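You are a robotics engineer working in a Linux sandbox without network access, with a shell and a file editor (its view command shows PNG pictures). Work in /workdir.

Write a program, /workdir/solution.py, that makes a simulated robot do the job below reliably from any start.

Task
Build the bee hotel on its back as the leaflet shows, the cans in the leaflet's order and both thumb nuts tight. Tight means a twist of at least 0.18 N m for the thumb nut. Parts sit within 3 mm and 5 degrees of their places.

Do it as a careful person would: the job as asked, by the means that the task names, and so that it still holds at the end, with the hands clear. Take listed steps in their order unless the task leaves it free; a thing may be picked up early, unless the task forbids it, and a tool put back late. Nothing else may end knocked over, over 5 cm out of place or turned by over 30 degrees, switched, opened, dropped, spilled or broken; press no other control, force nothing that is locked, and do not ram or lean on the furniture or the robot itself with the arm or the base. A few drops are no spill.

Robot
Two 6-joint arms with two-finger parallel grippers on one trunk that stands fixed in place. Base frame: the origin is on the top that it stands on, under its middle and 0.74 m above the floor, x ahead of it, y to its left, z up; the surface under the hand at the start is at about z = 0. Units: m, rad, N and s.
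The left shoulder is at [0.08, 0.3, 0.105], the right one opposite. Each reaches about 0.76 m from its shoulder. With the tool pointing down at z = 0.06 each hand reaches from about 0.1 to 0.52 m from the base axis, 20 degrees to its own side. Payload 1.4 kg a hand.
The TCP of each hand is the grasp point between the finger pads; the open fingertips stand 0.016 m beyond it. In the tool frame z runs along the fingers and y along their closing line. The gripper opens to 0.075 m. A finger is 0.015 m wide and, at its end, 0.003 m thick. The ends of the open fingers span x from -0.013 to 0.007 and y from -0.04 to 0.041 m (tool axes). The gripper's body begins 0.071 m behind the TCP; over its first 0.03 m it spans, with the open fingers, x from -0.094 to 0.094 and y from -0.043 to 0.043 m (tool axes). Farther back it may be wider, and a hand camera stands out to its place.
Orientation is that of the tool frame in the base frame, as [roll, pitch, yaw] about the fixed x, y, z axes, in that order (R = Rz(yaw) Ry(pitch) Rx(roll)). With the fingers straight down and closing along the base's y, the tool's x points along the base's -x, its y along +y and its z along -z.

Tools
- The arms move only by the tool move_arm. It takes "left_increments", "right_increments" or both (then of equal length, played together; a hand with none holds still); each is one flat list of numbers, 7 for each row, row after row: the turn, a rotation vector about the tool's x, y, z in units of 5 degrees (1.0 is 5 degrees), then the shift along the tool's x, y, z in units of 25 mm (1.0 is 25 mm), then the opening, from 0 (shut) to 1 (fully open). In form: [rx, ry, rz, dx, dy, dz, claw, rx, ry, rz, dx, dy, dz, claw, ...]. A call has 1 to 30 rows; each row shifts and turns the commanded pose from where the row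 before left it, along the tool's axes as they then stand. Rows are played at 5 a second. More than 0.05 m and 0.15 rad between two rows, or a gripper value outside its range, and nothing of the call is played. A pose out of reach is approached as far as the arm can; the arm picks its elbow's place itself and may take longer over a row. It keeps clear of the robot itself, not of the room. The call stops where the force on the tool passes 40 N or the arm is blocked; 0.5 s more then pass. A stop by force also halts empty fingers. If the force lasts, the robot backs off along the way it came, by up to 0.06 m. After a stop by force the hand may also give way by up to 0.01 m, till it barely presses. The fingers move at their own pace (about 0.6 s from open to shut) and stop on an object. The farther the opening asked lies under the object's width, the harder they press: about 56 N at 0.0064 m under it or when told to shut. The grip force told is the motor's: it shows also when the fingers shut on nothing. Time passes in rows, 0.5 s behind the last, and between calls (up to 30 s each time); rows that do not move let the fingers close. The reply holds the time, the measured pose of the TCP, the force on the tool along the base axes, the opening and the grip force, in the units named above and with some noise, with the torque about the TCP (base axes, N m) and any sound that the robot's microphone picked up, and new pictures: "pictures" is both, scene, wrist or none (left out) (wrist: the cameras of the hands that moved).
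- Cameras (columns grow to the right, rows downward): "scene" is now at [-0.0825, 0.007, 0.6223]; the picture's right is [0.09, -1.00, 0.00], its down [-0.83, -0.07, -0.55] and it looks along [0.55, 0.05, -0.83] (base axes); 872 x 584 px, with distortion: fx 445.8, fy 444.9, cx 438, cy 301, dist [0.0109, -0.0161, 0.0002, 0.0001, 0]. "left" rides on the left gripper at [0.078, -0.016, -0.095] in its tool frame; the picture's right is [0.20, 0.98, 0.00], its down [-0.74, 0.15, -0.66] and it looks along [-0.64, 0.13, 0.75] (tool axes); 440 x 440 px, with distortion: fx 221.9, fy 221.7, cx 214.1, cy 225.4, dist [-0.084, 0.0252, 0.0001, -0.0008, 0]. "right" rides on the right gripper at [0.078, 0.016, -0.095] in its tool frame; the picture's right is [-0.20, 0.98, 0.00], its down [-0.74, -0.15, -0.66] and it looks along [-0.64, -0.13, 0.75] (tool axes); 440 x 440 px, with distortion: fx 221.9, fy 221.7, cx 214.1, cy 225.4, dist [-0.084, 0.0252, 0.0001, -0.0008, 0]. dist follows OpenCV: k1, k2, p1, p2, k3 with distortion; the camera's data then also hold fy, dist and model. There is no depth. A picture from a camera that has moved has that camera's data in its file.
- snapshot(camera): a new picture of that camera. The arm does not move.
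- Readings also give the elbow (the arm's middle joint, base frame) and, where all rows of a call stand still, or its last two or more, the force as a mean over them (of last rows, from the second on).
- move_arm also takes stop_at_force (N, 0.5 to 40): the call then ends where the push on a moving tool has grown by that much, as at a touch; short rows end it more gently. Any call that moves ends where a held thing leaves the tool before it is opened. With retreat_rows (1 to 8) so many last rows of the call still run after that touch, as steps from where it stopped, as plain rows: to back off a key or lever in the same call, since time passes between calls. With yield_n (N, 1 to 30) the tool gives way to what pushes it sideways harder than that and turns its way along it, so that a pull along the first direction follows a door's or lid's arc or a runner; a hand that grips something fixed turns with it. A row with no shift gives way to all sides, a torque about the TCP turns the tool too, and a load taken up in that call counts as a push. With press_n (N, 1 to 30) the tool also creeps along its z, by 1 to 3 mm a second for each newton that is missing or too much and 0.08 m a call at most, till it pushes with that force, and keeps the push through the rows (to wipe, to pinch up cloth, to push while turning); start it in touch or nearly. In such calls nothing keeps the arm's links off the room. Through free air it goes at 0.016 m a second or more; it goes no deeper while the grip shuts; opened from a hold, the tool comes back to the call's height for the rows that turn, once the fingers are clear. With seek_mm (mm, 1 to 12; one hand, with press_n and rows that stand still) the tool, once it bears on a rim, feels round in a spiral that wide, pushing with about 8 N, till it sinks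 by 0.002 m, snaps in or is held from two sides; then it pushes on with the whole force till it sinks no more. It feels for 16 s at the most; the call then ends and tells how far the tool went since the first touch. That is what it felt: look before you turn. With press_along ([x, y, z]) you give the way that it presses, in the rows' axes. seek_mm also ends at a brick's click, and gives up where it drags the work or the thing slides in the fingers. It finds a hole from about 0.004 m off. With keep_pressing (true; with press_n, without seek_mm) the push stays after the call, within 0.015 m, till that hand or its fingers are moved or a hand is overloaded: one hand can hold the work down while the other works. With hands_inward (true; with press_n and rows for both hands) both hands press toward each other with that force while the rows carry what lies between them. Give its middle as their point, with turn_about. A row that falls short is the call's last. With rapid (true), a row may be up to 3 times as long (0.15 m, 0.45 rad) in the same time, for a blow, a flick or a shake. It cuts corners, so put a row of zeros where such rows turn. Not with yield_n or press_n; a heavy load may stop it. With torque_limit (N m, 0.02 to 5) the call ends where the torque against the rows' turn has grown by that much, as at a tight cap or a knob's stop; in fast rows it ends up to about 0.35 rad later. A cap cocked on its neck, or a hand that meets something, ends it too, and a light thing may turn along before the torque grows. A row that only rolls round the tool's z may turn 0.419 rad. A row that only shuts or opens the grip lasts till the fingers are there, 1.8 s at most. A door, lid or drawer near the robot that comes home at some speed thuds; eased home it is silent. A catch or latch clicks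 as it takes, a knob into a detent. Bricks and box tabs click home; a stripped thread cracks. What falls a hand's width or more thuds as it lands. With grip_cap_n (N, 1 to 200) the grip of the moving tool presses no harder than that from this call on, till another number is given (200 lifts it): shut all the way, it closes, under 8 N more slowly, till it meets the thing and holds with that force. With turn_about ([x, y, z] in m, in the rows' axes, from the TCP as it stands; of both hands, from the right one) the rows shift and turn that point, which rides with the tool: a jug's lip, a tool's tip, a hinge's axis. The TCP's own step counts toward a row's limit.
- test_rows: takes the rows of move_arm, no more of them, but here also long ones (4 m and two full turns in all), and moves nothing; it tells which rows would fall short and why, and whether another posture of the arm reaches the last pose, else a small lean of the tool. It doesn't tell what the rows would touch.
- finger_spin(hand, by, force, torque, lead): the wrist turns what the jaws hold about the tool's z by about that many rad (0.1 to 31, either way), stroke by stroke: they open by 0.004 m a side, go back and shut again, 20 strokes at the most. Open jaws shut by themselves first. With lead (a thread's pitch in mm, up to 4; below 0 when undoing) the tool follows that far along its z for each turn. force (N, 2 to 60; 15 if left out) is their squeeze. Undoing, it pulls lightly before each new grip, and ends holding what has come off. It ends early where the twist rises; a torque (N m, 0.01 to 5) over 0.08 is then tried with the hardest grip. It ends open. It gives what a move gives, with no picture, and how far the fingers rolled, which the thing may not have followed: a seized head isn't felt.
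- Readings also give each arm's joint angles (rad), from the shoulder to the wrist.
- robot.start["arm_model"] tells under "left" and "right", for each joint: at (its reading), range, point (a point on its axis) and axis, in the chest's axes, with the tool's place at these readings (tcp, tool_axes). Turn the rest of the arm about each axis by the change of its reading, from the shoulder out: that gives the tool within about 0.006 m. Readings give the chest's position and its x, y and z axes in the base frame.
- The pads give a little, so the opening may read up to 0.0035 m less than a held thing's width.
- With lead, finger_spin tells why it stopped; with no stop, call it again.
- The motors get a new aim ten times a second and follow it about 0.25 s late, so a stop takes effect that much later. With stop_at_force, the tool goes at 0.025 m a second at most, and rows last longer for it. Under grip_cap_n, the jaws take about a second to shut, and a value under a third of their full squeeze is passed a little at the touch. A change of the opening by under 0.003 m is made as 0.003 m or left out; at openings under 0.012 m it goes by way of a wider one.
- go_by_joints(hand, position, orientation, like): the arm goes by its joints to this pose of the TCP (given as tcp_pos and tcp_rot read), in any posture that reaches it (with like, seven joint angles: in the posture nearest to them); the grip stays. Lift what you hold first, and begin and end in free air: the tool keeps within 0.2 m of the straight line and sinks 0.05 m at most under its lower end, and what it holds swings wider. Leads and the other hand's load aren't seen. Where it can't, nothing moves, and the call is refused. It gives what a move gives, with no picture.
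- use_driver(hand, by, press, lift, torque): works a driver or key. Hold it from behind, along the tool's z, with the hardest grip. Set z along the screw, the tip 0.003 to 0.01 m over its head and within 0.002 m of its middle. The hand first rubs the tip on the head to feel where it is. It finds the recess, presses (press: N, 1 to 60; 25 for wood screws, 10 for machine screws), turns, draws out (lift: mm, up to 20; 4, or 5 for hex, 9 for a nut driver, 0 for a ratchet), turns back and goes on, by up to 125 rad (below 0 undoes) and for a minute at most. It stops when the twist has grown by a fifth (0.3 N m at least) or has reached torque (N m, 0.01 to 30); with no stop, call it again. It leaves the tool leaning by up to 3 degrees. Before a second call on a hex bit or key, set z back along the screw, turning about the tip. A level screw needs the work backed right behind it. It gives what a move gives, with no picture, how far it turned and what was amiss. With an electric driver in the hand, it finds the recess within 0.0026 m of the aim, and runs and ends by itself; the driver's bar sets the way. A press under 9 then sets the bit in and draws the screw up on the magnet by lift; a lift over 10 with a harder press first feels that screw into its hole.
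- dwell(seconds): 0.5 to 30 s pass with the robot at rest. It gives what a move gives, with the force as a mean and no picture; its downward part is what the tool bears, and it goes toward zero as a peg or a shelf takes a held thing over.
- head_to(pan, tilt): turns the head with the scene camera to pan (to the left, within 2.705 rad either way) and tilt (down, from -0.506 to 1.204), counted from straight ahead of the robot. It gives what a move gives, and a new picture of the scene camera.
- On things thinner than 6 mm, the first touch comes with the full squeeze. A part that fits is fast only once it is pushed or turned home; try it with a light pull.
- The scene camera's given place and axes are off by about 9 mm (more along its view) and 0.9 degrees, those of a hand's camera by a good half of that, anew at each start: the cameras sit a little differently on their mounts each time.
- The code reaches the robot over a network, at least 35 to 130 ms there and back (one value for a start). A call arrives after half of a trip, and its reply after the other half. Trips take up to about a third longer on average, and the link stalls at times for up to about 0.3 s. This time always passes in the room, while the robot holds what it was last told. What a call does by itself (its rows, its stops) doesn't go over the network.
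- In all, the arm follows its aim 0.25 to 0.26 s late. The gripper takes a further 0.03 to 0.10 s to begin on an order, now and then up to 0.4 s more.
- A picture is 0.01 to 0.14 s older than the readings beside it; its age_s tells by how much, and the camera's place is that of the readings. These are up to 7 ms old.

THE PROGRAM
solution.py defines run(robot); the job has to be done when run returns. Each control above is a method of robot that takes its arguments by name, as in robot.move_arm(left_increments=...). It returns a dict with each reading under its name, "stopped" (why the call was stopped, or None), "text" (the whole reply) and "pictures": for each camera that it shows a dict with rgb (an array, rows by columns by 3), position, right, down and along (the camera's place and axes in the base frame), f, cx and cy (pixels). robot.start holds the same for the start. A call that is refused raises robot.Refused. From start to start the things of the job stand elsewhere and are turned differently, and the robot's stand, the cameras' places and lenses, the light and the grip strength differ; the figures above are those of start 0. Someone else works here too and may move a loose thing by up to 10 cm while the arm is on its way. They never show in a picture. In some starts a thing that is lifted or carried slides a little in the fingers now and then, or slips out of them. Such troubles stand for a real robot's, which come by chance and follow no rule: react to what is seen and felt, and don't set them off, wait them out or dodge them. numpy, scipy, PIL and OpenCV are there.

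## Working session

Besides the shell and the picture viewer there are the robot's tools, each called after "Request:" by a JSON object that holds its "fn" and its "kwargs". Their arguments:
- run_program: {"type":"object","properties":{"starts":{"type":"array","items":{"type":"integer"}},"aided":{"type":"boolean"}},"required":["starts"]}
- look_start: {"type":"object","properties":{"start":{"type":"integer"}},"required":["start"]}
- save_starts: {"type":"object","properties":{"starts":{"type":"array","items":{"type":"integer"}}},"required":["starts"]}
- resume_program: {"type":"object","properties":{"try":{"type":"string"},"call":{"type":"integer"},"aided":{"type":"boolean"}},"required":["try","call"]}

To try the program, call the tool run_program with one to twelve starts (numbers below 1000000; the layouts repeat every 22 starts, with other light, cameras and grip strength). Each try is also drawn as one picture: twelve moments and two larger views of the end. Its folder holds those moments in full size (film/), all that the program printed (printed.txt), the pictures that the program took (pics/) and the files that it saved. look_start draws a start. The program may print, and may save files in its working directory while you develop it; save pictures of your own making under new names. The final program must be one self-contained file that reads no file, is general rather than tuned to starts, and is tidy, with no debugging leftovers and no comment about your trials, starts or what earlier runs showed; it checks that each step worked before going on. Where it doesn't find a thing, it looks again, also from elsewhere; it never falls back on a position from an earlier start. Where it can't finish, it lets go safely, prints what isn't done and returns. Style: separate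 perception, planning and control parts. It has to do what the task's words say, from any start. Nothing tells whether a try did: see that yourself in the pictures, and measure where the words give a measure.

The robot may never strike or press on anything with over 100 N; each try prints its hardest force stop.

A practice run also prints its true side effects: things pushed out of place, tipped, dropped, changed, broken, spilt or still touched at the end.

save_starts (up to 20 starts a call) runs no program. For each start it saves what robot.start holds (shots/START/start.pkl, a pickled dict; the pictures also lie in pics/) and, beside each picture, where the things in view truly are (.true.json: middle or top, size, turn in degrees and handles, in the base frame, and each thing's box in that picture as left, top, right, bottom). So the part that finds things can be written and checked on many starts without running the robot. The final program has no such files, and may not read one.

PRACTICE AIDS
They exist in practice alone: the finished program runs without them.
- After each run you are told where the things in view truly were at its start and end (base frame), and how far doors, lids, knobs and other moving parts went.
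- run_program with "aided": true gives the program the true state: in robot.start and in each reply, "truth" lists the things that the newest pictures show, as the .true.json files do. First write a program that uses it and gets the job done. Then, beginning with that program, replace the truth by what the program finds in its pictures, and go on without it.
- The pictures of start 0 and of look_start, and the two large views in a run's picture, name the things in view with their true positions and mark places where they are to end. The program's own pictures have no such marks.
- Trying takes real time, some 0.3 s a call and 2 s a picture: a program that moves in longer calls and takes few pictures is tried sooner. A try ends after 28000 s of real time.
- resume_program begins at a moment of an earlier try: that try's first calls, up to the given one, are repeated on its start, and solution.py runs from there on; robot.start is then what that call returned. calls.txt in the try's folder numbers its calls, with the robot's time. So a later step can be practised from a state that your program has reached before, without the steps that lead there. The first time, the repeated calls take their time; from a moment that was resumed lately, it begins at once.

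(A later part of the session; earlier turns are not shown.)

```bash
cd /workdir && ls && wc -l src/* && cat src/g_scene.py
```

```text
__pycache__
an1.py
an10.py
an11.py
an12.py
an13.py
an14.py
an15.py
an16.py
an17.py
an18.py
an19.py
an2.py
an20.py
an21.py
an22.py
an23.py
an24.py
an25.py
an26.py
an27.py
an28.py
an29.py
an3.py
an30.py
an31.py
an32.py
an33.py
an34.py
an35.py
an36.py
an37.py
an38.py
an39.py
an4.py
an40.py
an41.py
an42.py
an43.py
an44.py
an45.py
an5.py
an6.py
an7.py
an8.py
an9.py
ba.py
bak
build.py
crop.py
dev.py
devrun.py
ed.py
kin.py
lg.py
mkres.py
models_dev.py
mont.py
mv.py
off.py
offplan.py
offroute.py
ortho.py
pics
plot.py
replay.py
runs
shots
solution.py
src
start0
t1.py
t2.py
tmp
zoom.py
   153 src/a_geometry.py
   166 src/b_shape.py
   298 src/b_things.py
    80 src/c_linkage.py
   230 src/d_view.py
   130 src/e_search.py
   179 src/f_world.py
   406 src/g_scene.py
   416 src/h_plan.py
   146 src/i_control.py
   411 src/j_skills.py
   256 src/k_job.py
  2871 total


# ======================================================================================
# Perception: the things on the table, kept up to date from every picture
# ======================================================================================

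TABLE_AREA = (-20, 650, -750, 850)
PICTURE_FLOOR = spread(0.06, 0.15)


def read_pose(reply, hand):
    rotation = Rotation.from_euler("xyz", reply[f"{hand}_tcp_rot"]).as_matrix()
    return pose_of(rotation, np.array(reply[f"{hand}_tcp_pos"]) * 1000)


class Thing(Node):
    def __init__(self, belief, kind, parent, local, covariance):
        super().__init__(belief, parent, local, covariance)
        self.kind, self.fitted, self.has_fallen, self.propped = kind, False, False, False

    def top(self):
        return apply(self.pose(), self.kind.height * UP)

    def faces(self, point):
        """Whether the end that belongs at the top is the one nearer to a point."""
        return bool(apply(inverse(self.pose() @ self.kind.standing), point)[2] > self.kind.upright.height / 2)

    def at_pinch(self, covariance):
        """A held thing's covariance, from one that is given at the fingertips in the tool's axes."""
        slopes = adjoint(inverse(self.local) @ pose_of(None, 10 * UP))
        return slopes @ covariance @ slopes.T

    def leeway(self):
        """The covariance of a small, unnoticed move: in the fingers, in its seat or over the table."""
        if isinstance(self.parent, Tool):
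            return self.at_pinch(spread((0.1, 3, 0.1), (1.5, 0.1, 2)))
        if self.parent:
            return spread((1.5, 1.5, 0.7 if self.kind.period else 0.01), (1, 1, 2.5))
        return spread(3, 4) if self.propped else spread((0.01, 0.01, 2 if self.kind.period else 0.01), (4, 4, 0.01))

    def lineage(self):
        """What stands on the table and carries this thing, what is between them, and the thing itself."""
        return [*self.parent.lineage(), self] if isinstance(self.parent, Thing) else [self]


@dataclass
class Sighting:
    kind: Kind
    colour: float
    fit: Fit
    pose: np.ndarray    # in the base frame

    @property
    def merit(self):
        """By how much it passes the limits for its kind."""
        colour, edges = self.colour - self.kind.least[0], self.fit.score - self.kind.least[1]
        return min(colour + edges, 0.1 + 2 * min(colour, edges))


class World:
    """All that the robot believes about itself and the things."""

    def __init__(self, start):
        self.belief = belief = Belief()
        trunk = Node(belief, None, pose_of(turn([0, -1.1 * DEG, 0]), -2.7 * UP), spread((0.4, 0.7, 0.01), (0.05, 0.05, 3)))
        self.head = Node(belief, None, View("scene", start["pictures"]["scene"]).read_pose, spread(0.05, 0.3))
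        self.head_angles = start["head pan, tilt"]
        self.cameras = {"scene": Node(belief, self.head, np.eye(4), spread(0.7, 7))}
        self.tools, self.links, self.tints = {}, {}, {}
        self.things, self.lost, self.mirages = [], [], []
        self.mounts = {hand: inverse(read_pose(start, hand)) @ View(hand, start["pictures"][hand]).read_pose for hand in HANDS}
        for hand, mount in self.mounts.items():
            tool = Tool(belief, Linkage(start, hand), Node(belief, trunk, np.eye(4), spread(0.1, 3)))
            self.tools[hand], self.links[hand] = tool, arm_solids(tool.linkage)
            self.cameras[hand] = Node(belief, tool, mount, spread(0.4, 4.5))

    def take(self, reply):
        """Takes in the readings of a reply, and gives its pictures."""
        for hand, tool in self.tools.items():
            if f"{hand}_tcp_pos" in reply:
                tool.follow(read_pose(reply, hand), reply[f"{hand}_gripper_width"] * 1000)
        views = {camera: View(camera, picture) for camera, picture in (reply.get("pictures") or {}).items()}
        if "scene" in views and np.abs(views["scene"].read_pose - self.head.local)[:3, :3].max() > 0.02:
            self.head.put(None, views["scene"].read_pose, spread(0.08, 0.5))
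        return views

    def is_at_rest(self, view):
        """Whether the camera that took a picture stands where its arm was last read."""
        if view.camera == "scene":
            return True
        tool = self.tools[view.camera]
        twist = twist_between(tool.linkage.forward(tool.reading) @ self.mounts[view.camera], view.read_pose)
        return np.linalg.norm(twist[:3]) < 0.5 * DEG and np.linalg.norm(twist[3:]) < 2.5

    def all_of(self, kind):
        return [thing for thing in self.things if thing.kind.upright is kind]

    def one(self, kind):
        return next(iter(self.all_of(kind)), None)

    def missing(self):
        kinds = dict.fromkeys([*ON_THE_TABLE, *(part.kind.upright for part in self.lost)])
        return [kind for kind in kinds if len(self.all_of(kind)) < kind.count]

    def obstacles(self, without=()):
        """The solids that stand on the table, each with its pose."""
        standing = [thing for thing in self.things if thing not in without and not isinstance(thing.parent, Tool)]
        return ([(solid, np.eye(4)) for solid in FIXTURES + ARM_FEET]
                + [(solid, thing.pose()) for thing in standing for solid in thing.kind.shape.solids])

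    def blockers(self, camera, without=()):
        """What may hide a thing from a camera: (solid, its pose in the camera's axes, margin)."""
        to_camera = inverse(self.cameras[camera].pose())
        blockers = [(solid, to_camera, 3) for solid in FIXTURES]
        for hand, tool in self.tools.items():
            gripper, pose = gripper_solids(round(tool.opening)), to_camera @ tool.pose()
            if hand == camera:
                blockers += [(solid, pose, 1.2) for solid in gripper[:-1]]
            else:
                frames = to_camera @ tool.root.pose() @ tool.linkage.frames(tool.joints())
                blockers += [(solid, pose, 8) for solid in gripper]
                blockers += [(solid, frames[link], 8) for link, solid in self.links[hand]]
        for thing in self.things:
            if thing not in without:
                pose = to_camera @ thing.pose()
                blockers += [(solid, pose, -0.2) for solid in thing.kind.shape.solids]
        return blockers

    def fuse(self, origin, node, fit, floor=PICTURE_FLOOR):
        expected, slopes = self.belief.relative(origin, node)
        self.belief.fuse(slopes, floor, fit.information, fit.information @ twist_between(expected, fit.pose) + fit.pull)

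    def constrain(self, origin, node, pose, covariance):
        """Takes in what is known without a picture about the pose of node in origin's axes."""
        information = np.linalg.inv(covariance)
        self.fuse(origin, node, Fit(pose, information, np.zeros(6), 1.0, 0.0, 0), np.zeros((6, 6)))

    def grasp(self, hand, part):
        """The fingers have shut on a part: it rides with the tool now, square between them."""
        tool = self.tools[hand]
        part.attach(tool)
        tool.held, tool.gap, part.propped = part, part.kind.width, False
        askew = max(0.0, abs(part.local[1, 2]) / DEG - 4)
        self.belief.loosen(part.span, part.at_pinch(spread((1.2 + askew, 1.0, 2.0 if part.kind.period else 0.01), (0.6, 1.5, 0.4))))
        grip = inverse(part.local)
        across = unit(grip[:3, 1] * (1, 1, 0))
        x, y, heading = min(part.kind.holds, key=lambda hold: np.linalg.norm(hold[:2] - grip[:2, 3]))
        if part.kind.period:
            face = np.array([-math.sin(heading), math.cos(heading), 0])
            across = face * np.sign(face @ across)
        squared = turn(np.cross(grip[:3, 1], across)) @ grip[:3, :3]
        grip = pose_of(squared, grip[:3, 3] - across * (across @ (grip[:3, 3] - (x, y, 0))))
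        slopes = adjoint(inverse(grip))
        play = spread((0.5 + askew, 1e4, 0.3 if part.kind.period else 1e4), (1e3, 0.5, 1e3))
        information = slopes.T @ np.linalg.inv(play) @ slopes
        self.fuse(tool, part, Fit(inverse(grip), information, np.zeros(6), 1.0, 0.0, 0))

    def release(self, hand, owner):
        tool = self.tools[hand]
        part, tool.held = tool.held, None
        part.attach(owner)
        self.belief.loosen(part.span, spread((0.7, 0.7, 0.5 if part.kind.period else 0.01), (0.8, 0.8, 1.5)))

    def lose(self, part):
        """A part has gone, nobody knows where."""
        self.things.remove(part)
        self.lost.append(part)
        part.fitted, part.has_fallen = False, True
        if isinstance(part.parent, Tool):
            part.parent.held = None
        else:
            self.mirages.append((part.kind, part.pose()[:3, 3]))
        part.attach(None)

    def count_as_righted(self, part):
        """From now on a fallen part that a hand holds is to be set down with a quarter turn towards standing."""
        options, fingers = part.kind.turns() @ part.kind.quarter, part.local[2, :3]
        part.reframe(options[np.argmin(options[:, :3, 2] @ fingers)])
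        part.kind = part.kind.righted

    def sink(self, nut, depth):
        """A nut has been turned, and should have gone so far down its stud."""
        nut.local = shifted(nut.local, -depth * UP)
        self.belief.loosen(nut.span, spread(0.01, (0.01, 0.01, 0.05 + 0.25 * depth)))

    def settle(self, part, local=None):
        """A part stands flat in its seat, or else on the table."""
        if local is None:
            local = level_pose(*part.local[:2, 3], 0, yaw_of(part.local))
            self.constrain(None, part, local, spread((0.05, 0.05, 100), (100, 100, 0.15)))
        else:
            self.constrain(part.parent, part, local,
                           spread((0.3, 0.3, 0.6 if part.kind.period else 100), (*[part.kind.lead_in / 2] * 2, 0.3)))

    def touch(self, part, owner, point, height):
        """A point of a held part has met something at this height in its owner's axes."""
        self.belief.loosen(part.span, 0.5 * part.leeway())
        pose, slopes = self.belief.relative(owner, part)
        slope = np.r_[np.cross(point, pose[2, :3]), pose[2, :3]] / 0.7
        miss = (height - apply(pose, point)[2]) / 0.7
        self.belief.fuse(slopes, np.zeros((6, 6)), np.outer(slope, slope), slope * miss)

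    def see_fingers(self, view):
        """Learns from its fingers where a hand's camera sits."""
        camera, tool = self.cameras[view.camera], self.tools[view.camera]
        expected, slopes = self.belief.relative(camera, tool)
        floor = spread(0.15, 0.8)
        fit = best_fit(view, finger_shape(view.camera, tool.opening), expected, self.belief.doubt(slopes) + floor, [])
        note("fingers", view, fit)  #dev
        if fit and fit.score > 0.6 and fit.surprise < 30:
            self.fuse(camera, tool, fit, floor)

    def see(self, view, thing, leeways=()):
        """Fits a thing near where it is believed, with more and more leeway if need be. None if it is out of sight."""
        camera, tool, shape = self.cameras[view.camera], self.tools.get(view.camera), thing.kind.shape
        expected, slopes = self.belief.relative(camera, thing)
        floor = PICTURE_FLOOR * (100 if thing.kind is LEAFLET else 1)
        prior, blockers = self.belief.doubt(slopes) + floor, self.blockers(view.camera, [thing])
        fit, granted = best_fit(view, shape, expected, prior, blockers), 0
        if fit is None:
            return None
        note(thing, view, fit, expected)  #dev
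        least = min(0.85 * thing.kind.least[1], 0.47)
        mover = thing.lineage()[0] if thing.fitted and not thing.kind.roomy else thing
        jolt = slopes[:, tool.span] @ tool.JOLT @ slopes[:, tool.span].T if tool else 0
        slide = slopes[:, mover.span] @ mover.leeway() @ slopes[:, mover.span].T
        for leeway in leeways:
            if fit.count >= 30 and (fit.score < (least if thing.parent else 0.62) or fit.surprise > 20):
                looser = best_fit(view, shape, expected, prior + jolt + leeway ** 2 * slide, blockers, 30)
                note(thing, view, looser, expected, "loose", leeway)  #dev
                gain = max(0.1, 1.4 / math.sqrt(fit.count)) if thing.parent or fit.score >= least else 0.1
                if looser and looser.score > max(least + 0.03, fit.score + (gain if fit.surprise < 25 else -0.01)):
                    fit, granted = looser, leeway
        if fit.score < least or fit.surprise > 40:
            return False if fit.count >= 30 else None
        if granted:
            self.belief.loosen(mover.span, granted ** 2 * mover.leeway())
            if tool and thing.parent is not tool:
                self.belief.loosen(tool.span, tool.JOLT)
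        self.fuse(camera, thing, fit, floor)
        return not (tool and thing.has_fallen and not thing.parent and self.turn_round(view, thing))

    def turn_round(self, view, part):
        """Swaps the ends of a part on the table if the view shows it the other way round; gives whether it does."""
        forms = [part.kind.upright, *FALLEN.get(part.kind.upright, ())]
        if len(forms) < 3 or not part.kind.shape.rods or part.kind.upright is NUT or self.shows_top(view, part) in (None, part.faces(self.cameras[view.camera].pose()[:3, 3])):
            return False
        part.reframe(level_pose(0, 0, 0, math.pi))
        part.kind = forms[2 - forms.index(part.kind)]
        return True

    def shows_top(self, view, part):
        """Whether the end of a round part that faces the camera has the holes of its top; None if that is unclear."""
        kind, camera = part.kind.upright, self.cameras[view.camera].pose()
        pose, height = inverse(camera) @ part.pose() @ part.kind.standing, kind.height * part.faces(camera[:3, 3])
        face = apply(pose, at_height([circle(share * kind.width / 2, 16) for share in (0.05, 0.15, 0.3, 0.45, 0.6)], height))
        facing = unit(inverse(pose)[:3, 3] - height * UP)[2] * (1 if height else -1)
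        if facing < 0.3 or not (view.shows(face) & in_sight(face, self.blockers(view.camera, [part]))).all():
            return None
        contrast = np.ptp(np.percentile(sample(view.tints, view.project(face))[:, 0], (8, 70)))
        note("ends", part.kind.name, bool(height), facing, contrast)  #dev
        return True if contrast > 0.3 else False if contrast < 0.16 else None

    def see_all(self, view, closely=()):
        """Refines the things on the table, and some others; gives for each whether it is where it is believed."""
        eye, overview = self.cameras[view.camera].pose()[:3, 3], view.camera == "scene"
        standing = [thing for thing in self.things if thing.parent is None
                    and (overview or thing in closely or np.linalg.norm(thing.top() - eye) < 420)]
        standing.sort(key=lambda thing: -thing.kind.shape.solids[0].radius * (thing.kind is not LEAFLET) - 999 * (thing.kind is FRAME))
        return {thing: self.see(view, thing, (1, 3) if thing in closely else (1,) if overview or thing.kind is FRAME else ())
                for thing in dict.fromkeys([*standing, *closely])}

    def whole_shape(self, kind, thing=None):
        """The shape with what stands in it: now, or at first if the thing is yet to be found."""
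        if thing:
            riders = [(other.kind.shape, inverse(thing.pose()) @ other.pose()) for other in self.things if thing in other.lineage()[:-1]]
        else:
            riders = [(part.shape, pose_of(None, place)) for part, place in kind.contents]
        return kind.shape.with_contents(riders) if riders else kind.shape

    def search_in(self, view, without=(), **options):
        """A search by colours, if this or an earlier picture of its camera has shown the table's colour."""
        search = Search(view, self.cameras[view.camera].pose(), self.blockers(view.camera, without), **options)
        if view.table_tint is None:
            tint = search.table_tint()
            view.table_tint = self.tints[view.camera] = self.tints.get(view.camera) if tint is None else np.float32(tint)
        return None if view.table_tint is None else search

    def sightings(self, view, kind, thing=None, area=TABLE_AREA):
        """Where a kind of thing seems to stand in a view, best first, leaving out places that are taken."""
        own = [other for other in self.things if thing in other.lineage()]
        search, shape, found = self.search_in(view, own), self.whole_shape(kind, thing), []
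        if not search:
            return found
        camera, slopes = self.cameras[view.camera].placed()
        yaws = (-0.6, 0.6) if kind is LEAFLET else (0, kind.period)
        lateral = spread((0.3, 1, 3), (10, 10, 2)) if kind is LEAFLET else spread((0.3, 0.3, 3 if kind.period else 0.01), (4, 4, 0.5))
        for colour, pose in search.candidates(shape, np.eye(4), yaws, area, kind.count + 3):
            if colour > 0.7 * kind.least[0] and self.is_free(shape, pose, own):
                expected = inverse(camera) @ pose
                prior = lateral + self.belief.doubt(adjoint(inverse(expected)) @ slopes) * np.outer(*[[1, 1, 0, 0, 0, 1]] * 2)
                fit = best_fit(view, shape, expected, prior, search.blockers)
                if fit:
                    found.append(Sighting(kind, colour, fit, camera @ fit.pose))
        note("sightings", view, kind, found)  #dev
        return sorted(found, key=lambda sighting: -sighting.merit)

    def clearance(self, points, without):
        """How far some points stay out of the things and the robot's post."""
        others = [(solid, np.eye(4)) for solid in FIXTURES[:2]]
        others += [(solid, thing.pose()) for thing in self.things if thing not in without and thing.kind is not LEAFLET
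                   for solid in thing.kind.shape.solids]
        return min(solid.distance(apply(inverse(place), points)).min() for solid, place in others)

    def is_free(self, shape, pose, without=()):
        """Whether a shape has room on the table at this pose."""
        return self.clearance(at_height(apply(pose, shape.cores())[:, :2], 5), without) > 6

    def enter(self, kind, pose, thing=None):
        """Enters a new thing or a lost one, or the new place of a known one."""
        propped = lean_of(pose) > 5 * DEG or pose[2, 3] > 6
        doubt = spread(3, 4) if propped else spread((0.05, 0.05, 3 if kind.period else 0.01), (8, 8, 0.15))
        pose = pose if propped else level_pose(*pose[:2, 3], 0, yaw_of(pose))
        thing = thing or next((part for part in self.lost if part.kind.upright is kind.upright), None)
        if thing in self.lost:
            self.lost.remove(thing)
            self.things.append(thing)
        if thing:
            thing.kind, thing.propped = kind, propped
            thing.put(None, pose, doubt)
        else:
            thing = Thing(self.belief, kind, None, pose, doubt)
            self.things += [thing] + [Thing(self.belief, part, thing, pose_of(None, place), spread(0.4, 0.4))
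                                      for part, place in kind.contents]
        return thing

    def adopt(self, view, sighting, thing=None):
        """Enters a sighting on the table, and ties it to the camera that has made it."""
        kind = sighting.kind
        thing = self.enter(kind, level_pose(*sighting.pose[:2, 3], 0, yaw_of(sighting.pose)), thing)
        sheet = spread((0, 1, 0), (0, 0, 2)) * (kind is LEAFLET)
        self.belief.loosen(thing.span, spread((0, 0, 10 if kind.period else 0), (29, 29, 0)) + sheet)
        note("adopt", view, thing, sighting)  #dev
        self.fuse(self.cameras[view.camera], thing, sighting.fit, spread(0.5, 1.5))

    def is_mirage(self, sighting):
        return any(kind is sighting.kind and np.linalg.norm(place - sighting.pose[:3, 3]) < 15 for kind, place in self.mirages)

    def discover(self, view, least_merit):
        """Adds the missing things that a view shows well enough."""
        for kind in self.missing():
            forms = [kind, *FALLEN[kind]] if any(part.kind.upright is kind for part in self.lost) else [kind]
            sightings = [sighting for form in forms for sighting in self.sightings(view, form)]
            for sighting in sorted(sightings, key=lambda sighting: -sighting.merit):
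                if (sighting.merit > least_merit and len(self.all_of(kind)) < kind.count
                        and self.is_free(sighting.kind.shape, sighting.pose) and not self.is_mirage(sighting)):
                    self.adopt(view, sighting)

    def trace(self, searches, part, least_merit):
        """Seeks a part in several views: where it is believed, in its holder, and round about, also on other things."""
        (x, y), relief, upright = part.pose()[:2, 3], Relief(self.obstacles([part])), part.kind.upright
        options = [(part.kind, part.pose())] + [(upright, holder.pose() @ pose_of(None, place)) for holder in self.things
                                                for kind, place in holder.kind.contents if kind is upright]
        for kind in (upright, *FALLEN[upright]):
            tilts, area = (60 * DEG, 0 if kind.shape.rods else 50 * DEG), (x - 200, x + 200, y - 200, y + 200)
            options += [(kind, pose) for pose in propped_poses(searches, kind.shape, relief, tilts, area, 4)]
        found = []
        for kind, pose in options:
            fit, pose = joint_fit(searches, kind.shape, pose)
            if fit and lean_of(pose) < 50 * DEG and self.clearance(apply(pose, kind.shape.cores()), [part]) > 0:
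                colour = np.mean([search.colour_scores(kind.shape, pose[None]) for search in searches])
                found.append(Sighting(kind, colour, fit, pose))
        found = sorted((sighting for sighting in found if not self.is_mirage(sighting)), key=lambda sighting: -sighting.merit)
        note("trace", searches, found, part)  #dev
        if found and found[0].merit > least_merit:
            self.enter(found[0].kind, found[0].pose, part)
        elif part in self.things:
            self.lose(part)

    def find_again(self, view, thing, reach):
        """Searches round the place where a thing has last been."""
        x, y = thing.pose()[:2, 3]
        found = self.sightings(view, thing.kind, thing, (x - reach, x + reach, y - reach, y + reach))
        if found and found[0].merit > 0:
            self.adopt(view, found[0], thing)
        return bool(found and found[0].merit > 0)

    def can_order(self, view):
        """The cans' colours from left to right as the leaflet draws them, if this view shows that."""
        search = Search(view, self.cameras[view.camera].pose(), self.blockers(view.camera, [self.one(LEAFLET)]))
        for area in CAN_DRAWINGS:
            places = grid(*area, 1.0).reshape(-1, 2)
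            pixels, visible = search.visible(apply(self.one(LEAFLET).pose(), on_leaflet(places)))
            red, green, blue = np.log(sample(view.image, pixels) + 6).T
            marks = {"red": red - np.maximum(green, blue), "yellow": np.minimum(red, green) - blue, "blue": blue - red}
            if visible.all():
                middles = {}
                for colour, mark in marks.items():
                    best = np.argsort(-mark)[:25]
                    middles[colour] = np.median(places[best, 0])
                order = sorted(middles, key=lambda colour: -middles[colour])
                gaps = -np.diff([middles[colour] for colour in order])
                note("order", view, middles)  #dev
                if gaps.min() > 8 and gaps.max() < 22:
                    return order
        return None
```

```bash
cd /workdir && cat src/k_job.py
```

```text
# ======================================================================================
# The job
# ======================================================================================

class Job:
    PATIENCE = 16           # attempts in a row that may bring the work no further
    CAN_TOLERANCE = 2.1     # mm, which leaves room for the error of the estimate

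    def __init__(self, robot):
        self.hands = Hands(robot)
        self.world, self.link, self.planner = self.hands.world, self.hands.link, self.hands.planner
        self.first_views = self.world.take(robot.start)
        self.colours, self.steps, self.move, self.least_merit = None, [], None, 0.05

    def study(self, view, merit):
        """Refines the known things from a view, and adds the ones that it shows for the first time."""
        world = self.world
        if view.camera != "scene":
            world.see_fingers(view)
        world.see_all(view)
        world.discover(view, merit)
        if world.one(LEAFLET) and not self.colours:
            self.colours = world.can_order(view)

    def look_round(self):
        """Goes over the table with the hands' cameras for as long as something is missing."""
        for reach, headings in ((370, (0, 30, 60)), (250, (-40, 10, 55, 95)), (150, (-70, 0, 70))):
            for hand, side in zip(HANDS, (1, -1)):
                for heading in np.array(headings) * side * DEG:
                    point = self.world.tools[hand].linkage.base + (reach * math.cos(heading), reach * math.sin(heading), 40)
                    if self.world.missing() and self.hands.visit(hand, point):
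                        self.study(self.link.picture(hand), self.least_merit)
                        self.study(self.link.picture("scene"), 0.0)
        if self.world.missing():
            self.least_merit = max(self.least_merit - 0.1, -0.15)

    def look_over(self):
        """Studies the table with the head camera, the arms out of its way."""
        for hand in HANDS:
            self.hands.park(hand)
        for pan, merit in ((0.45, 0.1), (-0.45, 0.1), (0.15, 0.0)):
            self.study(self.link.turn_head(pan, 1.0), merit)

    def read_leaflet(self):
        """If no view so far has shown the order of the cans, looks at the leaflet's drawings from close by."""
        leaflet = self.world.one(LEAFLET)
        for drawing, hand, roll in itertools.product(CAN_DRAWINGS, HANDS, (0.0, 0.9, -0.9)):
            if leaflet and not self.colours and self.hands.visit(hand, apply(leaflet.pose(), on_leaflet(drawing[::2])), roll):
                self.study(self.link.picture(hand), 0.05)
                self.study(self.link.picture("scene"), 0.0)

    def survey(self):
        """Finds the things, reads the leaflet, and learns from the frame how the cameras and joints are off."""
        world = self.world
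        for hand in HANDS:
            world.see_fingers(self.first_views[hand])
        world.discover(self.first_views["scene"], 0.15)
        self.look_over()
        if not world.one(FRAME):
            self.look_round()
        for hand, roll in itertools.product(HANDS[::-1], (0.0, -0.9, 0.9)):
            if world.one(FRAME) and self.hands.visit(hand, apply(world.one(FRAME).pose(), (-20, 0, 40)), roll):
                self.study(self.link.picture(hand), 0.05)
        self.look_round()
        self.read_leaflet()
        note("survey", self.colours, [kind.name for kind in world.missing()])  #dev

    def lay_out_steps(self):
        """The leaflet's steps: each kind of part with its seats."""
        frame, block, roof = (self.world.one(kind) for kind in (FRAME, BLOCK, ROOF))
        if not (frame and block and roof and self.colours):
            raise Stuck("the frame, the cane block, the roof or the leaflet's order of the cans is not to be seen")

        def in_frame(x, y, floor=FLOOR, rim=WALL):
            return Seat(frame, level_pose(x, y, floor), rim - floor)

        self.steps = [
            (DIVIDER, [in_frame(x, 0) for x in SLOTS]),
            (BLOCK, [in_frame(*BLOCK_SPOT)]),
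            (CANE, [Seat(block, level_pose(*hole, BLOCK.height - BLOCK_HOLE_DEPTH), BLOCK_HOLE_DEPTH) for hole in BLOCK_HOLES]),
            *((CANS[colour], [in_frame(*spot)]) for colour, spot in zip(self.colours, CAN_SPOTS)),
            (CORK, [in_frame(*hole, POCKET, SHELF) for hole in CORK_HOLES]),
            (LOG, [in_frame(*LOG_HOLE, POCKET, SHELF)]),
            (ROOF, [in_frame(STUDS[0][0], 0, WALL, STUD_TOP)]),
            (NUT, [Seat(roof, level_pose(0, y, ROOF_THICKNESS + THREAD), THREAD_MOUTH) for _, y in STUDS])]

    def loose(self, kind):
        return [part for part in self.world.all_of(kind) if not part.fitted]

    def examine(self, part):
        """Looks from several sides at the place where a part has gone or seems to be. Only these views can tell."""
        searches = []
        for hand, roll in itertools.product(HANDS, (-0.9, 0.9)):
            if self.hands.visit(hand, (*part.pose()[:2, 3], 70), roll):
                view = self.link.picture(hand)
                self.world.see_all(view)
                searches.append(self.world.search_in(view, [part], ahead=2))
        for hand in HANDS:
            self.hands.park(hand)
        searches.append(self.world.search_in(self.link.picture("scene"), [part], ahead=2))
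        self.world.trace([search for search in searches if search], part, min(self.least_merit, -0.05))

    def search_by(self, way):
        """Searches the table in some way, and examines each lost part that seems to turn up."""
        gone = {part: part.pose() for part in self.world.lost}
        way()
        for part, pose in gone.items():
            if part in self.world.things:
                self.examine(part)
            if part in self.world.lost:
                part.local = pose

    def search(self):
        """Looks for what is missing: from afar, where it has gone, and all over the table."""
        self.search_by(self.look_over)
        for part in list(self.world.lost):
            self.examine(part)
        self.search_by(self.look_round)
        if self.world.missing():
            self.world.mirages.clear()

    def draw_out(self, part):
        """Rakes a loose part that is hard to grip to a freer place, if it can, and finds it there."""
        if not part.parent and (plan := self.planner.rake_for(part)):
            self.hands.rake(part, *plan)
            self.examine(part)
            raise Setback(f"the {part.kind.name} had to be drawn out first")

    def fetch(self, kind, seats):
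        """Picks up a part for one of the seats."""
        note("checkpoint", self)  #dev
        self.move = None
        self.hands.glance()
        if self.world.lost or not self.loose(kind):
            self.search()
        if self.world.lost or not self.loose(kind):
            raise Setback(f"a {(self.world.lost[0].kind.upright if self.world.lost else kind).name} is not to be found")
        parts = [part for part in self.loose(kind) if part.kind.righted][:1] or self.loose(kind)
        move = self.planner.next_move(parts, seats)
        if move.cost > self.planner.DEAR:
            self.draw_out(move.part)
        if move.cost == np.inf:
            raise Setback(f"no hand can bring the {kind.name} to its place")
        self.move = move
        note("plan", move.part.kind.name, move.hand, move.cost, "cramped" if move.makeshift else "direct" if move.seat.owner else "relay")  #dev
        self.hands.pick(move)

    def bring(self, kind, seats):
        """Takes a part to its seat, or to a stop on the table if it has to be righted or needs another grip."""
        if not self.hands.holder():
            self.fetch(kind, seats)
        move = self.move
        if move.part.kind.righted and move.seat.owner:
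            self.world.count_as_righted(move.part)
            move.seat = self.planner.stop_for(move.hand, move.seat)
        seat, failures = move.seat, sum(failed is move for failed in self.planner.failed)
        if move.makeshift or failures > 1 or self.planner.turn_at(Room(self.world), move.hand, seat)[1] == np.inf:
            seat = self.planner.stop_for(move.hand, seat if seat.owner else seats[0])
        (Threading if kind.twist and seat.owner else Placing)(self.hands, move.hand, seat).run()

    def check_cans(self, seats):
        """The cans may shift as they are let go, or as the next one goes in: those that stand off count as loose again."""
        cans = [seat.part for seat in seats]
        for can in cans:
            self.world.belief.loosen(can.span, spread(0.01, (2, 2, 0.01)))
        middle = cans[1].top()
        options = itertools.product(HANDS if middle[1] > 0 else HANDS[::-1], (0.7, -0.7))
        for hand in itertools.islice((hand for hand, roll in options if self.hands.visit(hand, middle, roll, steep=True)), 2):
            self.hands.look(hand, [seats[0].owner, *cans])
        note("cans", *[seat.offset() for seat in seats])  #dev
        for seat in seats:
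            if seat.offset() > self.CAN_TOLERANCE and seat.tries < 3:
                seat.part.fitted, seat.tries = False, seat.tries + 1

    def seats(self):
        return [seat for _, seats in self.steps for seat in seats]

    def advance(self):
        """Does the next thing that the leaflet asks for."""
        for kind, seats in self.steps:
            if empty := [seat for seat in seats if not seat.part]:
                self.bring(kind, empty)
                cans = [seats[0] for other, seats in self.steps if other.roomy]
                if kind.roomy and all(seat.part for seat in cans):
                    self.check_cans(cans)
                return
        note("checkpoint", self)  #dev
        self.move, seat = None, next(seat for seat in self.steps[-1][1] if not seat.tight)
        seat.tries += 1
        Screwing(self.hands, seat, (180 if seat.tries < 2 else 90 if seat.tries < 4 else 60) * DEG).run()

    def recover(self):
        """Gets the hands clear after a setback."""
        for hand, arm in self.hands.arms.items():
            if arm.tool.pose()[2, 3] < 125:
                self.hands.rise(hand, 35, self.planner.way_out(arm.tool.pose(), 0))
            if not arm.tool.held and arm.opening < 1:
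                arm.set_fingers(40)

    def build(self):
        """Works till all is done, or till too many attempts in a row have brought it no further."""
        furthest, attempts = 0, 0
        while self.left_to_do():
            done = sum(bool(seat.part) + seat.tight for seat in self.seats())
            furthest, attempts = (done, 1) if done > furthest else (furthest, attempts + 1)
            if attempts > self.PATIENCE:
                raise Stuck("the work does not get on")
            try:
                self.advance()
            except Setback as setback:
                note("SETBACK", str(setback))  #dev
                print(f"Trying again: {setback}.")
                self.planner.failed += [self.move] if self.move else []
                self.recover()
            for seat in self.seats():
                if seat.part and not seat.part.fitted:
                    seat.part, seat.turns = None, 0.0

    def withdraw(self):
        """Puts down what a hand still holds, and parks both arms."""
        hand = self.hands.holder()
        for attempt in range(4):
            try:
                self.recover()
                if self.hands.holder() and attempt < 2:
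                    Placing(self.hands, hand, self.planner.stop_for(hand, self.move.seat)).run()
                if self.hands.holder():
                    self.hands.lay_down(hand)
                for each in HANDS:
                    self.hands.park(each)
                return
            except (Setback, Stuck) as trouble:
                print(f"While withdrawing: {trouble}.")

    def left_to_do(self):
        if not self.steps:
            return ["everything"]
        unplaced = [(kind, sum(not seat.part for seat in seats)) for kind, seats in self.steps]
        loose_nuts = sum(not seat.tight for seat in self.steps[-1][1])
        return ([f"{count} x {kind.name} to place" for kind, count in unplaced if count]
                + [f"{loose_nuts} x thumb nut to tighten"] * bool(loose_nuts))


def run(robot):
    job = Job(robot)
    try:
        job.survey()
        job.lay_out_steps()
        job.build()
    except (Stuck, Setback, robot.Refused) as trouble:
        print(f"Stopping: {trouble}.")
    job.withdraw()
    left = job.left_to_do()
    print(f"Not done: {', '.join(left)}." if left else "The bee hotel is built, and both thumb nuts are tight.")
```

```bash
cd /workdir && cat src/j_skills.py
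```

```text
# ======================================================================================
# Control: looking, picking, placing and screwing
# ======================================================================================

class Hands:
    """The skills from which the job is put together."""

    GENTLE_GRIP = 20    # N, for a part that sits askew or near an edge of the pads

    def __init__(self, robot):
        self.world = World(robot.start)
        note("world", self.world)  #dev
        self.link = Link(robot, self.world)
        self.planner = Planner(self.world)
        self.arms = {hand: Arm(self.link, hand, robot.start) for hand in HANDS}
        self.dice = np.random.default_rng(0)

    def holder(self):
        return next((hand for hand in HANDS if self.world.tools[hand].held), None)

    def check(self, hand, reply):
        """Raises a setback if the held part has gone, or the hand has met something."""
        tool = self.world.tools[hand]
        if (part := tool.held) and tool.opening < 0.7 * tool.gap - 1:
            self.world.lose(part)
            raise Setback(f"the {part.kind.name} has slipped out")
        if reply["stopped"]:
            raise Setback(f"the {hand} hand was stopped: {reply['stopped']}")

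    def go(self, hand, goal):
        arm, start = self.arms[hand], self.world.tools[hand].joints()
        self.check(hand, arm.travel(self.planner.route(Room(self.world), hand, goal)))
        if np.abs(arm.tool.joints() - goal).max() > 0.15:
            self.check(hand, arm.travel(self.planner.route(Room(self.world), hand, start)))
            raise Setback(f"the {hand} arm does not get there that way")

    def park(self, hand):
        goal = self.planner.parked(hand)
        if np.abs(goal - self.world.tools[hand].joints()).max() > 0.1:
            self.go(hand, goal)

    def rise(self, hand, height, way=UP):
        """Lifts the hand along a straight line, leaning it only where the arm is too short."""
        arm, pivot = self.arms[hand], self.planner.lowest_point(hand)
        start = arm.tool.pose()
        steps = np.linspace(0, height, 2 + int(height / 10))[1:]
        path = [self.planner.reachable(hand, shifted(start, step * way), pivot) for step in steps]
        arm.touching = False
        return arm.follow([joints for joints in path if joints is not None] or [arm.tool.joints()])

    def approach(self, hand, pose, opening=None):
        self.park(other_hand(hand))
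        goal = self.planner.reachable(hand, pose, self.planner.lowest_point(hand))
        if goal is None:
            raise Setback(f"the {hand} hand cannot get there")
        if opening is not None and abs(opening - self.arms[hand].opening) > 1:
            self.arms[hand].set_fingers(opening)
        self.go(hand, goal)

    def visit(self, hand, point, roll=0.0, steep=False):
        """Brings a hand's camera over a place; gives whether that hand has got there."""
        goal = self.planner.viewpoint(Room(self.world), hand, np.asarray(point, float), roll, steep)
        if goal is None:
            return False
        try:
            self.park(other_hand(hand))
            self.go(hand, goal)
        except Setback as setback:
            print(f"Leaving out a view: {setback}.")
            return False
        return True

    def look(self, camera, things):
        """Takes a picture. Gives, for each of the things, whether it is where it is believed."""
        seen = self.world.see_all(self.link.picture(camera), things)
        return [seen[thing] for thing in things]

    def glance(self):
        """Checks the table with the head camera, and finds what has been moved."""
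        view = self.link.picture("scene")
        for thing, seen in self.world.see_all(view).items():
            if seen is False and thing.kind is not LEAFLET:
                self.world.find_again(view, thing, 130)

    def look_for(self, hand, thing):
        """Searches round the place where a thing has been, with the hand's camera and then with the head's."""
        if not any(self.world.find_again(self.link.picture(camera), thing, 130) for camera in (hand, "scene")):
            self.park(hand)
            if not self.world.find_again(self.link.picture("scene"), thing, 200) and thing.kind.width and thing in self.world.things:
                self.world.lose(thing)
        raise Setback(f"the {thing.kind.name} has moved")

    def straddle(self, hand, part, grip, way=UP):
        """Brings the open fingers down on both sides of a part."""
        arm, kind = self.arms[hand], part.kind
        tips, opening = pads_on(kind), approach_opening(kind)

        def above(height):
            return shifted(part.pose() @ grip, height * way)

        def look():
            seen = self.look(hand, part.lineage())
            note("pick", kind.name, hand, seen, part.pose(), "pitch", (math.pi - lean_of(grip)) / DEG)  #dev
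            if not any(seen):
                self.look_for(hand, part.lineage()[0])

        self.approach(hand, above(kind.depth + 25), opening)
        look()
        if self.planner.costs(Room(self.world), hand, above(2.5)[None], opening - 2, 8 * way)[0] == np.inf:
            raise Setback(f"there is no room round the {kind.name}")
        arm.settle(above(kind.depth + 6), tips, 0.15 * (opening - kind.width))
        look()
        self.check(hand, arm.line(above(4)))
        arm.settle(above(0), tips, 1.2, 3)
        sideways, upward = arm.miss(above(0), tips)
        if upward > 0.35 * kind.depth or (arm.barred and sideways > 2.5):
            raise Setback(f"the fingers do not get down beside the {kind.name}")

    def pinch(self, hand, part, force):
        arm, kind = self.arms[hand], part.kind
        arm.set_fingers(0, grip_cap_n=force)
        width = arm.tool.opening
        note("width", width)  #dev
        if not -4 < width - kind.width < 2:
            arm.set_fingers(approach_opening(kind))
            if width < 0.3 * kind.width:
                self.world.lose(part)
            raise Setback(f"the fingers have missed the {kind.name}")

    def pick(self, move):
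        hand, part, grip = move.hand, move.part, move.grip
        sunk, lineage = Room(self.world, [part]).headroom(part.kind, part.pose(), 1), part.lineage()
        way = self.planner.way_out(part.pose() @ grip, sunk)
        self.straddle(hand, part, grip, way)
        self.pinch(hand, part, self.GENTLE_GRIP if move.makeshift else FULL_GRIP)
        self.world.grasp(hand, part)
        self.check(hand, self.rise(hand, sunk + 14, way))
        seen = self.look(hand, lineage)
        note("held", seen, inverse(part.local))  #dev

    def rake(self, part, hand, path):
        """Draws a part along with the shut fingers."""
        arm, before = self.arms[hand], part.pose()[:3, 3]
        self.approach(hand, shifted(path[0], 35 * UP), 0)
        self.look(hand, [part])
        path = shifted(path, part.pose()[:3, 3] - before)
        arm.settle(shifted(path[0], 15 * UP), FINGERTIP * UP[None], 1.0)
        self.check(hand, arm.line(path[0], 4.0))
        self.check(hand, arm.follow(arm.tool.joints_for(path)[0]))
        self.check(hand, self.rise(hand, 40))

    def lay_down(self, hand):
        """Lowers the held part straight down till something bears it, and lets go."""
        arm = self.arms[hand]
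        for _ in range(int(arm.tool.pose()[2, 3] / 5)):
            if not arm.touching:
                arm.nudge(shifted(arm.tool.pose(), -5 * UP), free=False)
        arm.set_fingers(release_opening(arm.tool.gap))
        self.world.release(hand, None)
        self.rise(hand, 50)


class Placing:
    """Brings the part that a hand holds into a seat."""

    ATTEMPTS = 7

    def __init__(self, hands, hand, seat):
        self.hands, self.world, self.hand, self.seat = hands, hands.world, hand, seat
        self.arm = hands.arms[hand]
        self.part, room = self.arm.tool.held, Room(self.world)
        self.kind = self.part.kind
        self.twist = hands.planner.turn_at(room, hand, seat)[0]
        self.clear = max(room.headroom(self.kind, seat.pose(), 6), seat.depth)
        self.anchors = seat.owner.lineage() if seat.owner else []
        self.offset = np.eye(4)

    def above(self, height, yaw=0.0):
        """The tool's pose that holds the part so high over its seat."""
        return self.seat.pose() @ self.offset @ level_pose(0, 0, height, yaw) @ self.twist @ inverse(self.part.local)

    def heights(self):
        """Of the corners of the part's foot, over its seat."""
        return apply(inverse(self.seat.pose()) @ self.part.pose(), self.kind.foot)[:, 2]

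    def aim(self, height, tolerance, tries=3):
        return self.arm.settle(self.above(height), apply(self.part.local, self.kind.foot), tolerance, tries)

    def step_to(self, height, yaw=0.0):
        self.hands.check(self.hand, self.arm.nudge(self.above(height, yaw), free=False))

    def look(self):
        self.world.belief.loosen(self.part.span, 0.004 * self.part.leeway())
        *seen, _ = self.hands.look(self.hand, [*self.anchors, self.part])
        if False in seen and True not in seen:
            self.hands.rise(self.hand, max(5, self.clear + 15 - self.heights().min()))
            self.hands.look_for(self.hand, self.anchors[0])

    def arrive(self):
        note("place", self.kind.name, self.seat.pose(), "clear", self.clear)  #dev
        self.hands.approach(self.hand, self.above(self.clear + 16))
        self.look()
        if self.hands.planner.turn_at(Room(self.world), self.hand, self.seat)[1] == np.inf:
            raise Setback(f"the {self.kind.name} does not go in with this grip")
        self.aim(self.clear + 10, 1.5, 4)
        if self.clear > self.seat.depth + 4 and not self.arm.touching:
            self.look()
            self.hands.check(self.hand, self.arm.line(self.above(self.seat.depth + 10)))

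    def line_up(self):
        """Holds the part just over the rim."""
        for _ in range(2):
            self.look()
            if self.aim(self.seat.depth + 3.5, 0.3 + 0.35 * self.kind.lead_in):
                break

    def lower(self):
        """Goes down in steps for as long as the part slides in; gives whether it has got home."""
        rim = aim = self.seat.depth
        for step in (4.5, 5.5, 10, 11, 11, 11, 5, 5):
            height = self.heights().max()
            inside = height < rim - 4
            if not rim or height < 3.5 or height - aim > (10 if inside else 6.5) or (self.arm.touching and not inside):
                break
            aim = max(aim - step, min(0, aim - 3))
            self.step_to(aim)
            if self.kind.period and step < 5:
                self.look()
            note("  enter", self.arm.miss(self.above(0), apply(self.part.local, self.kind.foot))[0], self.heights().max() - aim)  #dev
        return self.heights().max() < 6

    def back_out(self):
        """Lifts the part off whatever stopped it, and learns from the height at which that was."""
        heights, rim = self.heights(), self.seat.depth
        note("  blocked", heights.min() - rim, heights.max() - rim)  #dev
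        if self.seat.owner and self.arm.touching and 1 < heights.min() - rim < 9:
            self.world.touch(self.part, self.seat.owner, self.kind.foot[heights.argmin()], self.seat.local[2, 3] + rim)
        self.hands.check(self.hand, self.hands.rise(self.hand, max(4, rim + 8 - self.heights().min())))
        self.world.belief.loosen(self.part.span, 0.1 * self.part.leeway())
        self.hands.look("scene", [self.part])

    def insert(self):
        for attempt in range(self.ATTEMPTS):
            scatter = self.hands.dice.normal(size=3) * self.kind.lead_in * min(0.25 * attempt, 0.8)
            self.offset = level_pose(*scatter[:2], 0, scatter[2] / 100)
            self.line_up()
            if self.lower():
                return
            self.back_out()
        raise Setback(f"the {self.kind.name} does not go in")

    def set_down(self):
        """Goes on down till the seat bears the part; without a push if that could slide it off its place."""
        if self.kind.roomy and self.seat.owner:
            self.look()
            self.aim(2.0, 0.8, 2)
            self.aim(0.6, 0.6)
        for push in () if self.kind.roomy and self.seat.owner else (2, 4.5, 7):
            if not self.arm.touching:
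                self.step_to(-push)
        note("  down", self.heights().min(), self.heights().max())  #dev

    def let_go(self):
        self.arm.nudge(shifted(self.arm.tool.pose(), 0.3 * UP), free=False)
        self.arm.set_fingers(release_opening(self.arm.tool.gap))
        self.world.release(self.hand, self.seat.owner)
        if not self.seat.owner:
            self.world.settle(self.part)
        self.hands.check(self.hand, self.hands.rise(self.hand, self.kind.depth + 18))

    def sits_right(self):
        seen = self.hands.look(self.hand, [*self.anchors, self.part])
        note("placed", seen, twist_between(self.seat.pose() @ self.twist, self.part.pose()) / np.r_[DEG, DEG, DEG, 1, 1, 1])  #dev
        offsets = apply(self.part.pose(), self.kind.foot) - apply(self.seat.pose() @ self.twist, self.kind.foot)
        return seen[-1] is not False and np.abs(offsets).max() < 5.0

    def verify(self):
        """Looks at the part in its seat; if that leaves a doubt, again from two other sides."""
        for roll in (None, 0.9, -0.9):
            if roll:
                self.world.belief.loosen(self.part.span, self.part.leeway())
                self.hands.visit(self.hand, self.part.top(), roll)
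            if self.sits_right() or not self.seat.owner:
                break
        else:
            raise Setback(f"the {self.kind.name} does not sit right")
        if self.seat.owner:
            self.world.settle(self.part, self.seat.local @ self.twist)
            self.seat.part, self.part.fitted = self.part, True

    def run(self):
        self.arrive()
        self.insert()
        self.set_down()
        self.let_go()
        self.verify()


class Threading(Placing):
    """Sets a nut on its stud and turns it till the thread has caught."""

    ATTEMPTS = 3

    def back_out(self):
        """A nut that has met the stud off its middle may have tilted between the fingers."""
        super().back_out()
        self.world.belief.loosen(self.part.span, self.part.at_pinch(spread((0.1, 6, 0.1), 0.1)))

    def lower(self):
        for aim in (0, -2.5, -4.5):
            if not self.arm.touching:
                self.step_to(aim)
        height, twist = self.heights().max(), self.kind.twist
        note("  nut on", height, self.arm.miss(self.above(0), apply(self.part.local, self.kind.foot))[0])  #dev
        if not -3 < height < THREAD_MOUTH + 1.5:
            return False
        turning = np.array([self.above(height - 3, -twist * share) for share in np.linspace(0.2, 1, 5)])
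        self.hands.check(self.hand, self.arm.follow(self.arm.tool.joints_for(turning)[0]))
        height = self.heights().max()
        self.step_to(height + 6.5, -twist)
        note("  nut pull", height, self.heights().max() - height)  #dev
        if self.heights().max() > height + 2.5:
            return False
        self.twist = level_pose(0, 0, 0, -twist) @ self.twist
        return True

    def set_down(self):
        self.step_to(self.heights().max() - 1)


class Screwing:
    """Runs a nut that has caught its thread down the stud, stroke by stroke, and tightens it."""

    LIGHT_GRIP = 11         # N; the fingers slip before they can overtighten
    AIMED_TORQUE = 0.45     # N m as read, well beyond what the wrist's friction and the reading's scatter add
    LEAST_TORQUE = 0.33     # N m as read, enough where the hardest grip slips

    def __init__(self, hands, seat, widest):
        self.hands, self.world, self.seat, self.nut = hands, hands.world, seat, seat.part
        self.hand, self.grip, self.first, self.last = hands.planner.sweep(self.nut, widest)
        self.arm, self.heading = hands.arms[self.hand], self.first
        note("nut sweep", self.hand, (math.pi - lean_of(self.grip)) / DEG, (self.first - self.last) / DEG)  #dev

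    def pose(self, heading):
        return level_pose(*self.nut.pose()[:3, 3], heading) @ self.grip

    def height(self):
        """Of the nut over the roof."""
        return self.nut.local[2, 3] - ROOF_THICKNESS

    def look(self):
        return self.hands.look(self.hand, self.nut.lineage())

    def swing(self, heading):
        """Turns the hand about the stud; gives the twist that the wrist feels then."""
        headings = np.linspace(self.heading, heading, 2 + int(abs(heading - self.heading) / 0.13))[1:]
        reply = self.arm.follow(self.arm.tool.joints_for(np.array([self.pose(each) for each in headings]))[0])
        self.hands.check(self.hand, reply)
        self.heading, fingers = heading, self.arm.tool.pose()[:3, 2]
        return np.dot(reply[f"{self.hand}_torque"], fingers) / fingers[2]

    def take_hold(self, force):
        """Goes back to where a stroke begins, and grips the nut there."""
        if self.heading != self.first:
            self.arm.set_fingers(approach_opening(NUT) - 2)
            self.look()
            self.swing(self.first)
            if not any(self.look()):
                raise Setback("the thumb nut is not where it was")
            self.arm.settle(self.pose(self.first), pads_on(NUT), 1.0, 2)
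        self.hands.pinch(self.hand, self.nut, force)

    def run_down(self):
        turns = max((THREAD + 0.6) / THREAD_PITCH - self.seat.turns, (self.height() - 1.5) / THREAD_PITCH)
        stroke = (self.first - self.last) / (2 * math.pi)
        for _ in range(math.ceil(turns / stroke)):
            self.take_hold(self.LIGHT_GRIP)
            torque = self.swing(self.last)
            self.seat.turns += stroke
            self.world.sink(self.nut, min(THREAD_PITCH * stroke, max(self.height(), 0)))
            note("  nut stroke", self.height(), torque)  #dev

    def tighten(self):
        """Turns on in small steps with the hardest grip; gives whether the twist has risen far enough."""
        torques = [0.0]
        for _ in range(math.ceil(3 * math.pi / (self.first - self.last))):
            self.take_hold(FULL_GRIP)
            while self.heading > self.last:
                torques.append(self.swing(max(self.last, self.heading - (2.5 if torques[-1] > 0.17 else 8) * DEG)))
                note("  nut torque", torques[-1])  #dev
                if torques[-1] > self.AIMED_TORQUE or sum(torque > self.LEAST_TORQUE for torque in torques) > 7:
                    return True
        return False

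    def run(self):
        hands = self.hands
        try:
            hands.straddle(self.hand, self.nut, inverse(self.nut.pose()) @ self.pose(self.first))
            self.run_down()
            tight = self.tighten()
        finally:
            self.arm.set_fingers(approach_opening(NUT) - 2, grip_cap_n=FULL_GRIP)
        hands.check(self.hand, hands.rise(self.hand, 30))
        self.world.belief.loosen(self.nut.span, spread(0.01, (0.01, 0.01, 1.5)))
        self.look()
        note("nut done", tight, self.height())  #dev
        if not tight or self.height() > 3.0:
            raise Setback("the thumb nut is not tight on the roof")
        self.seat.tight = True
```

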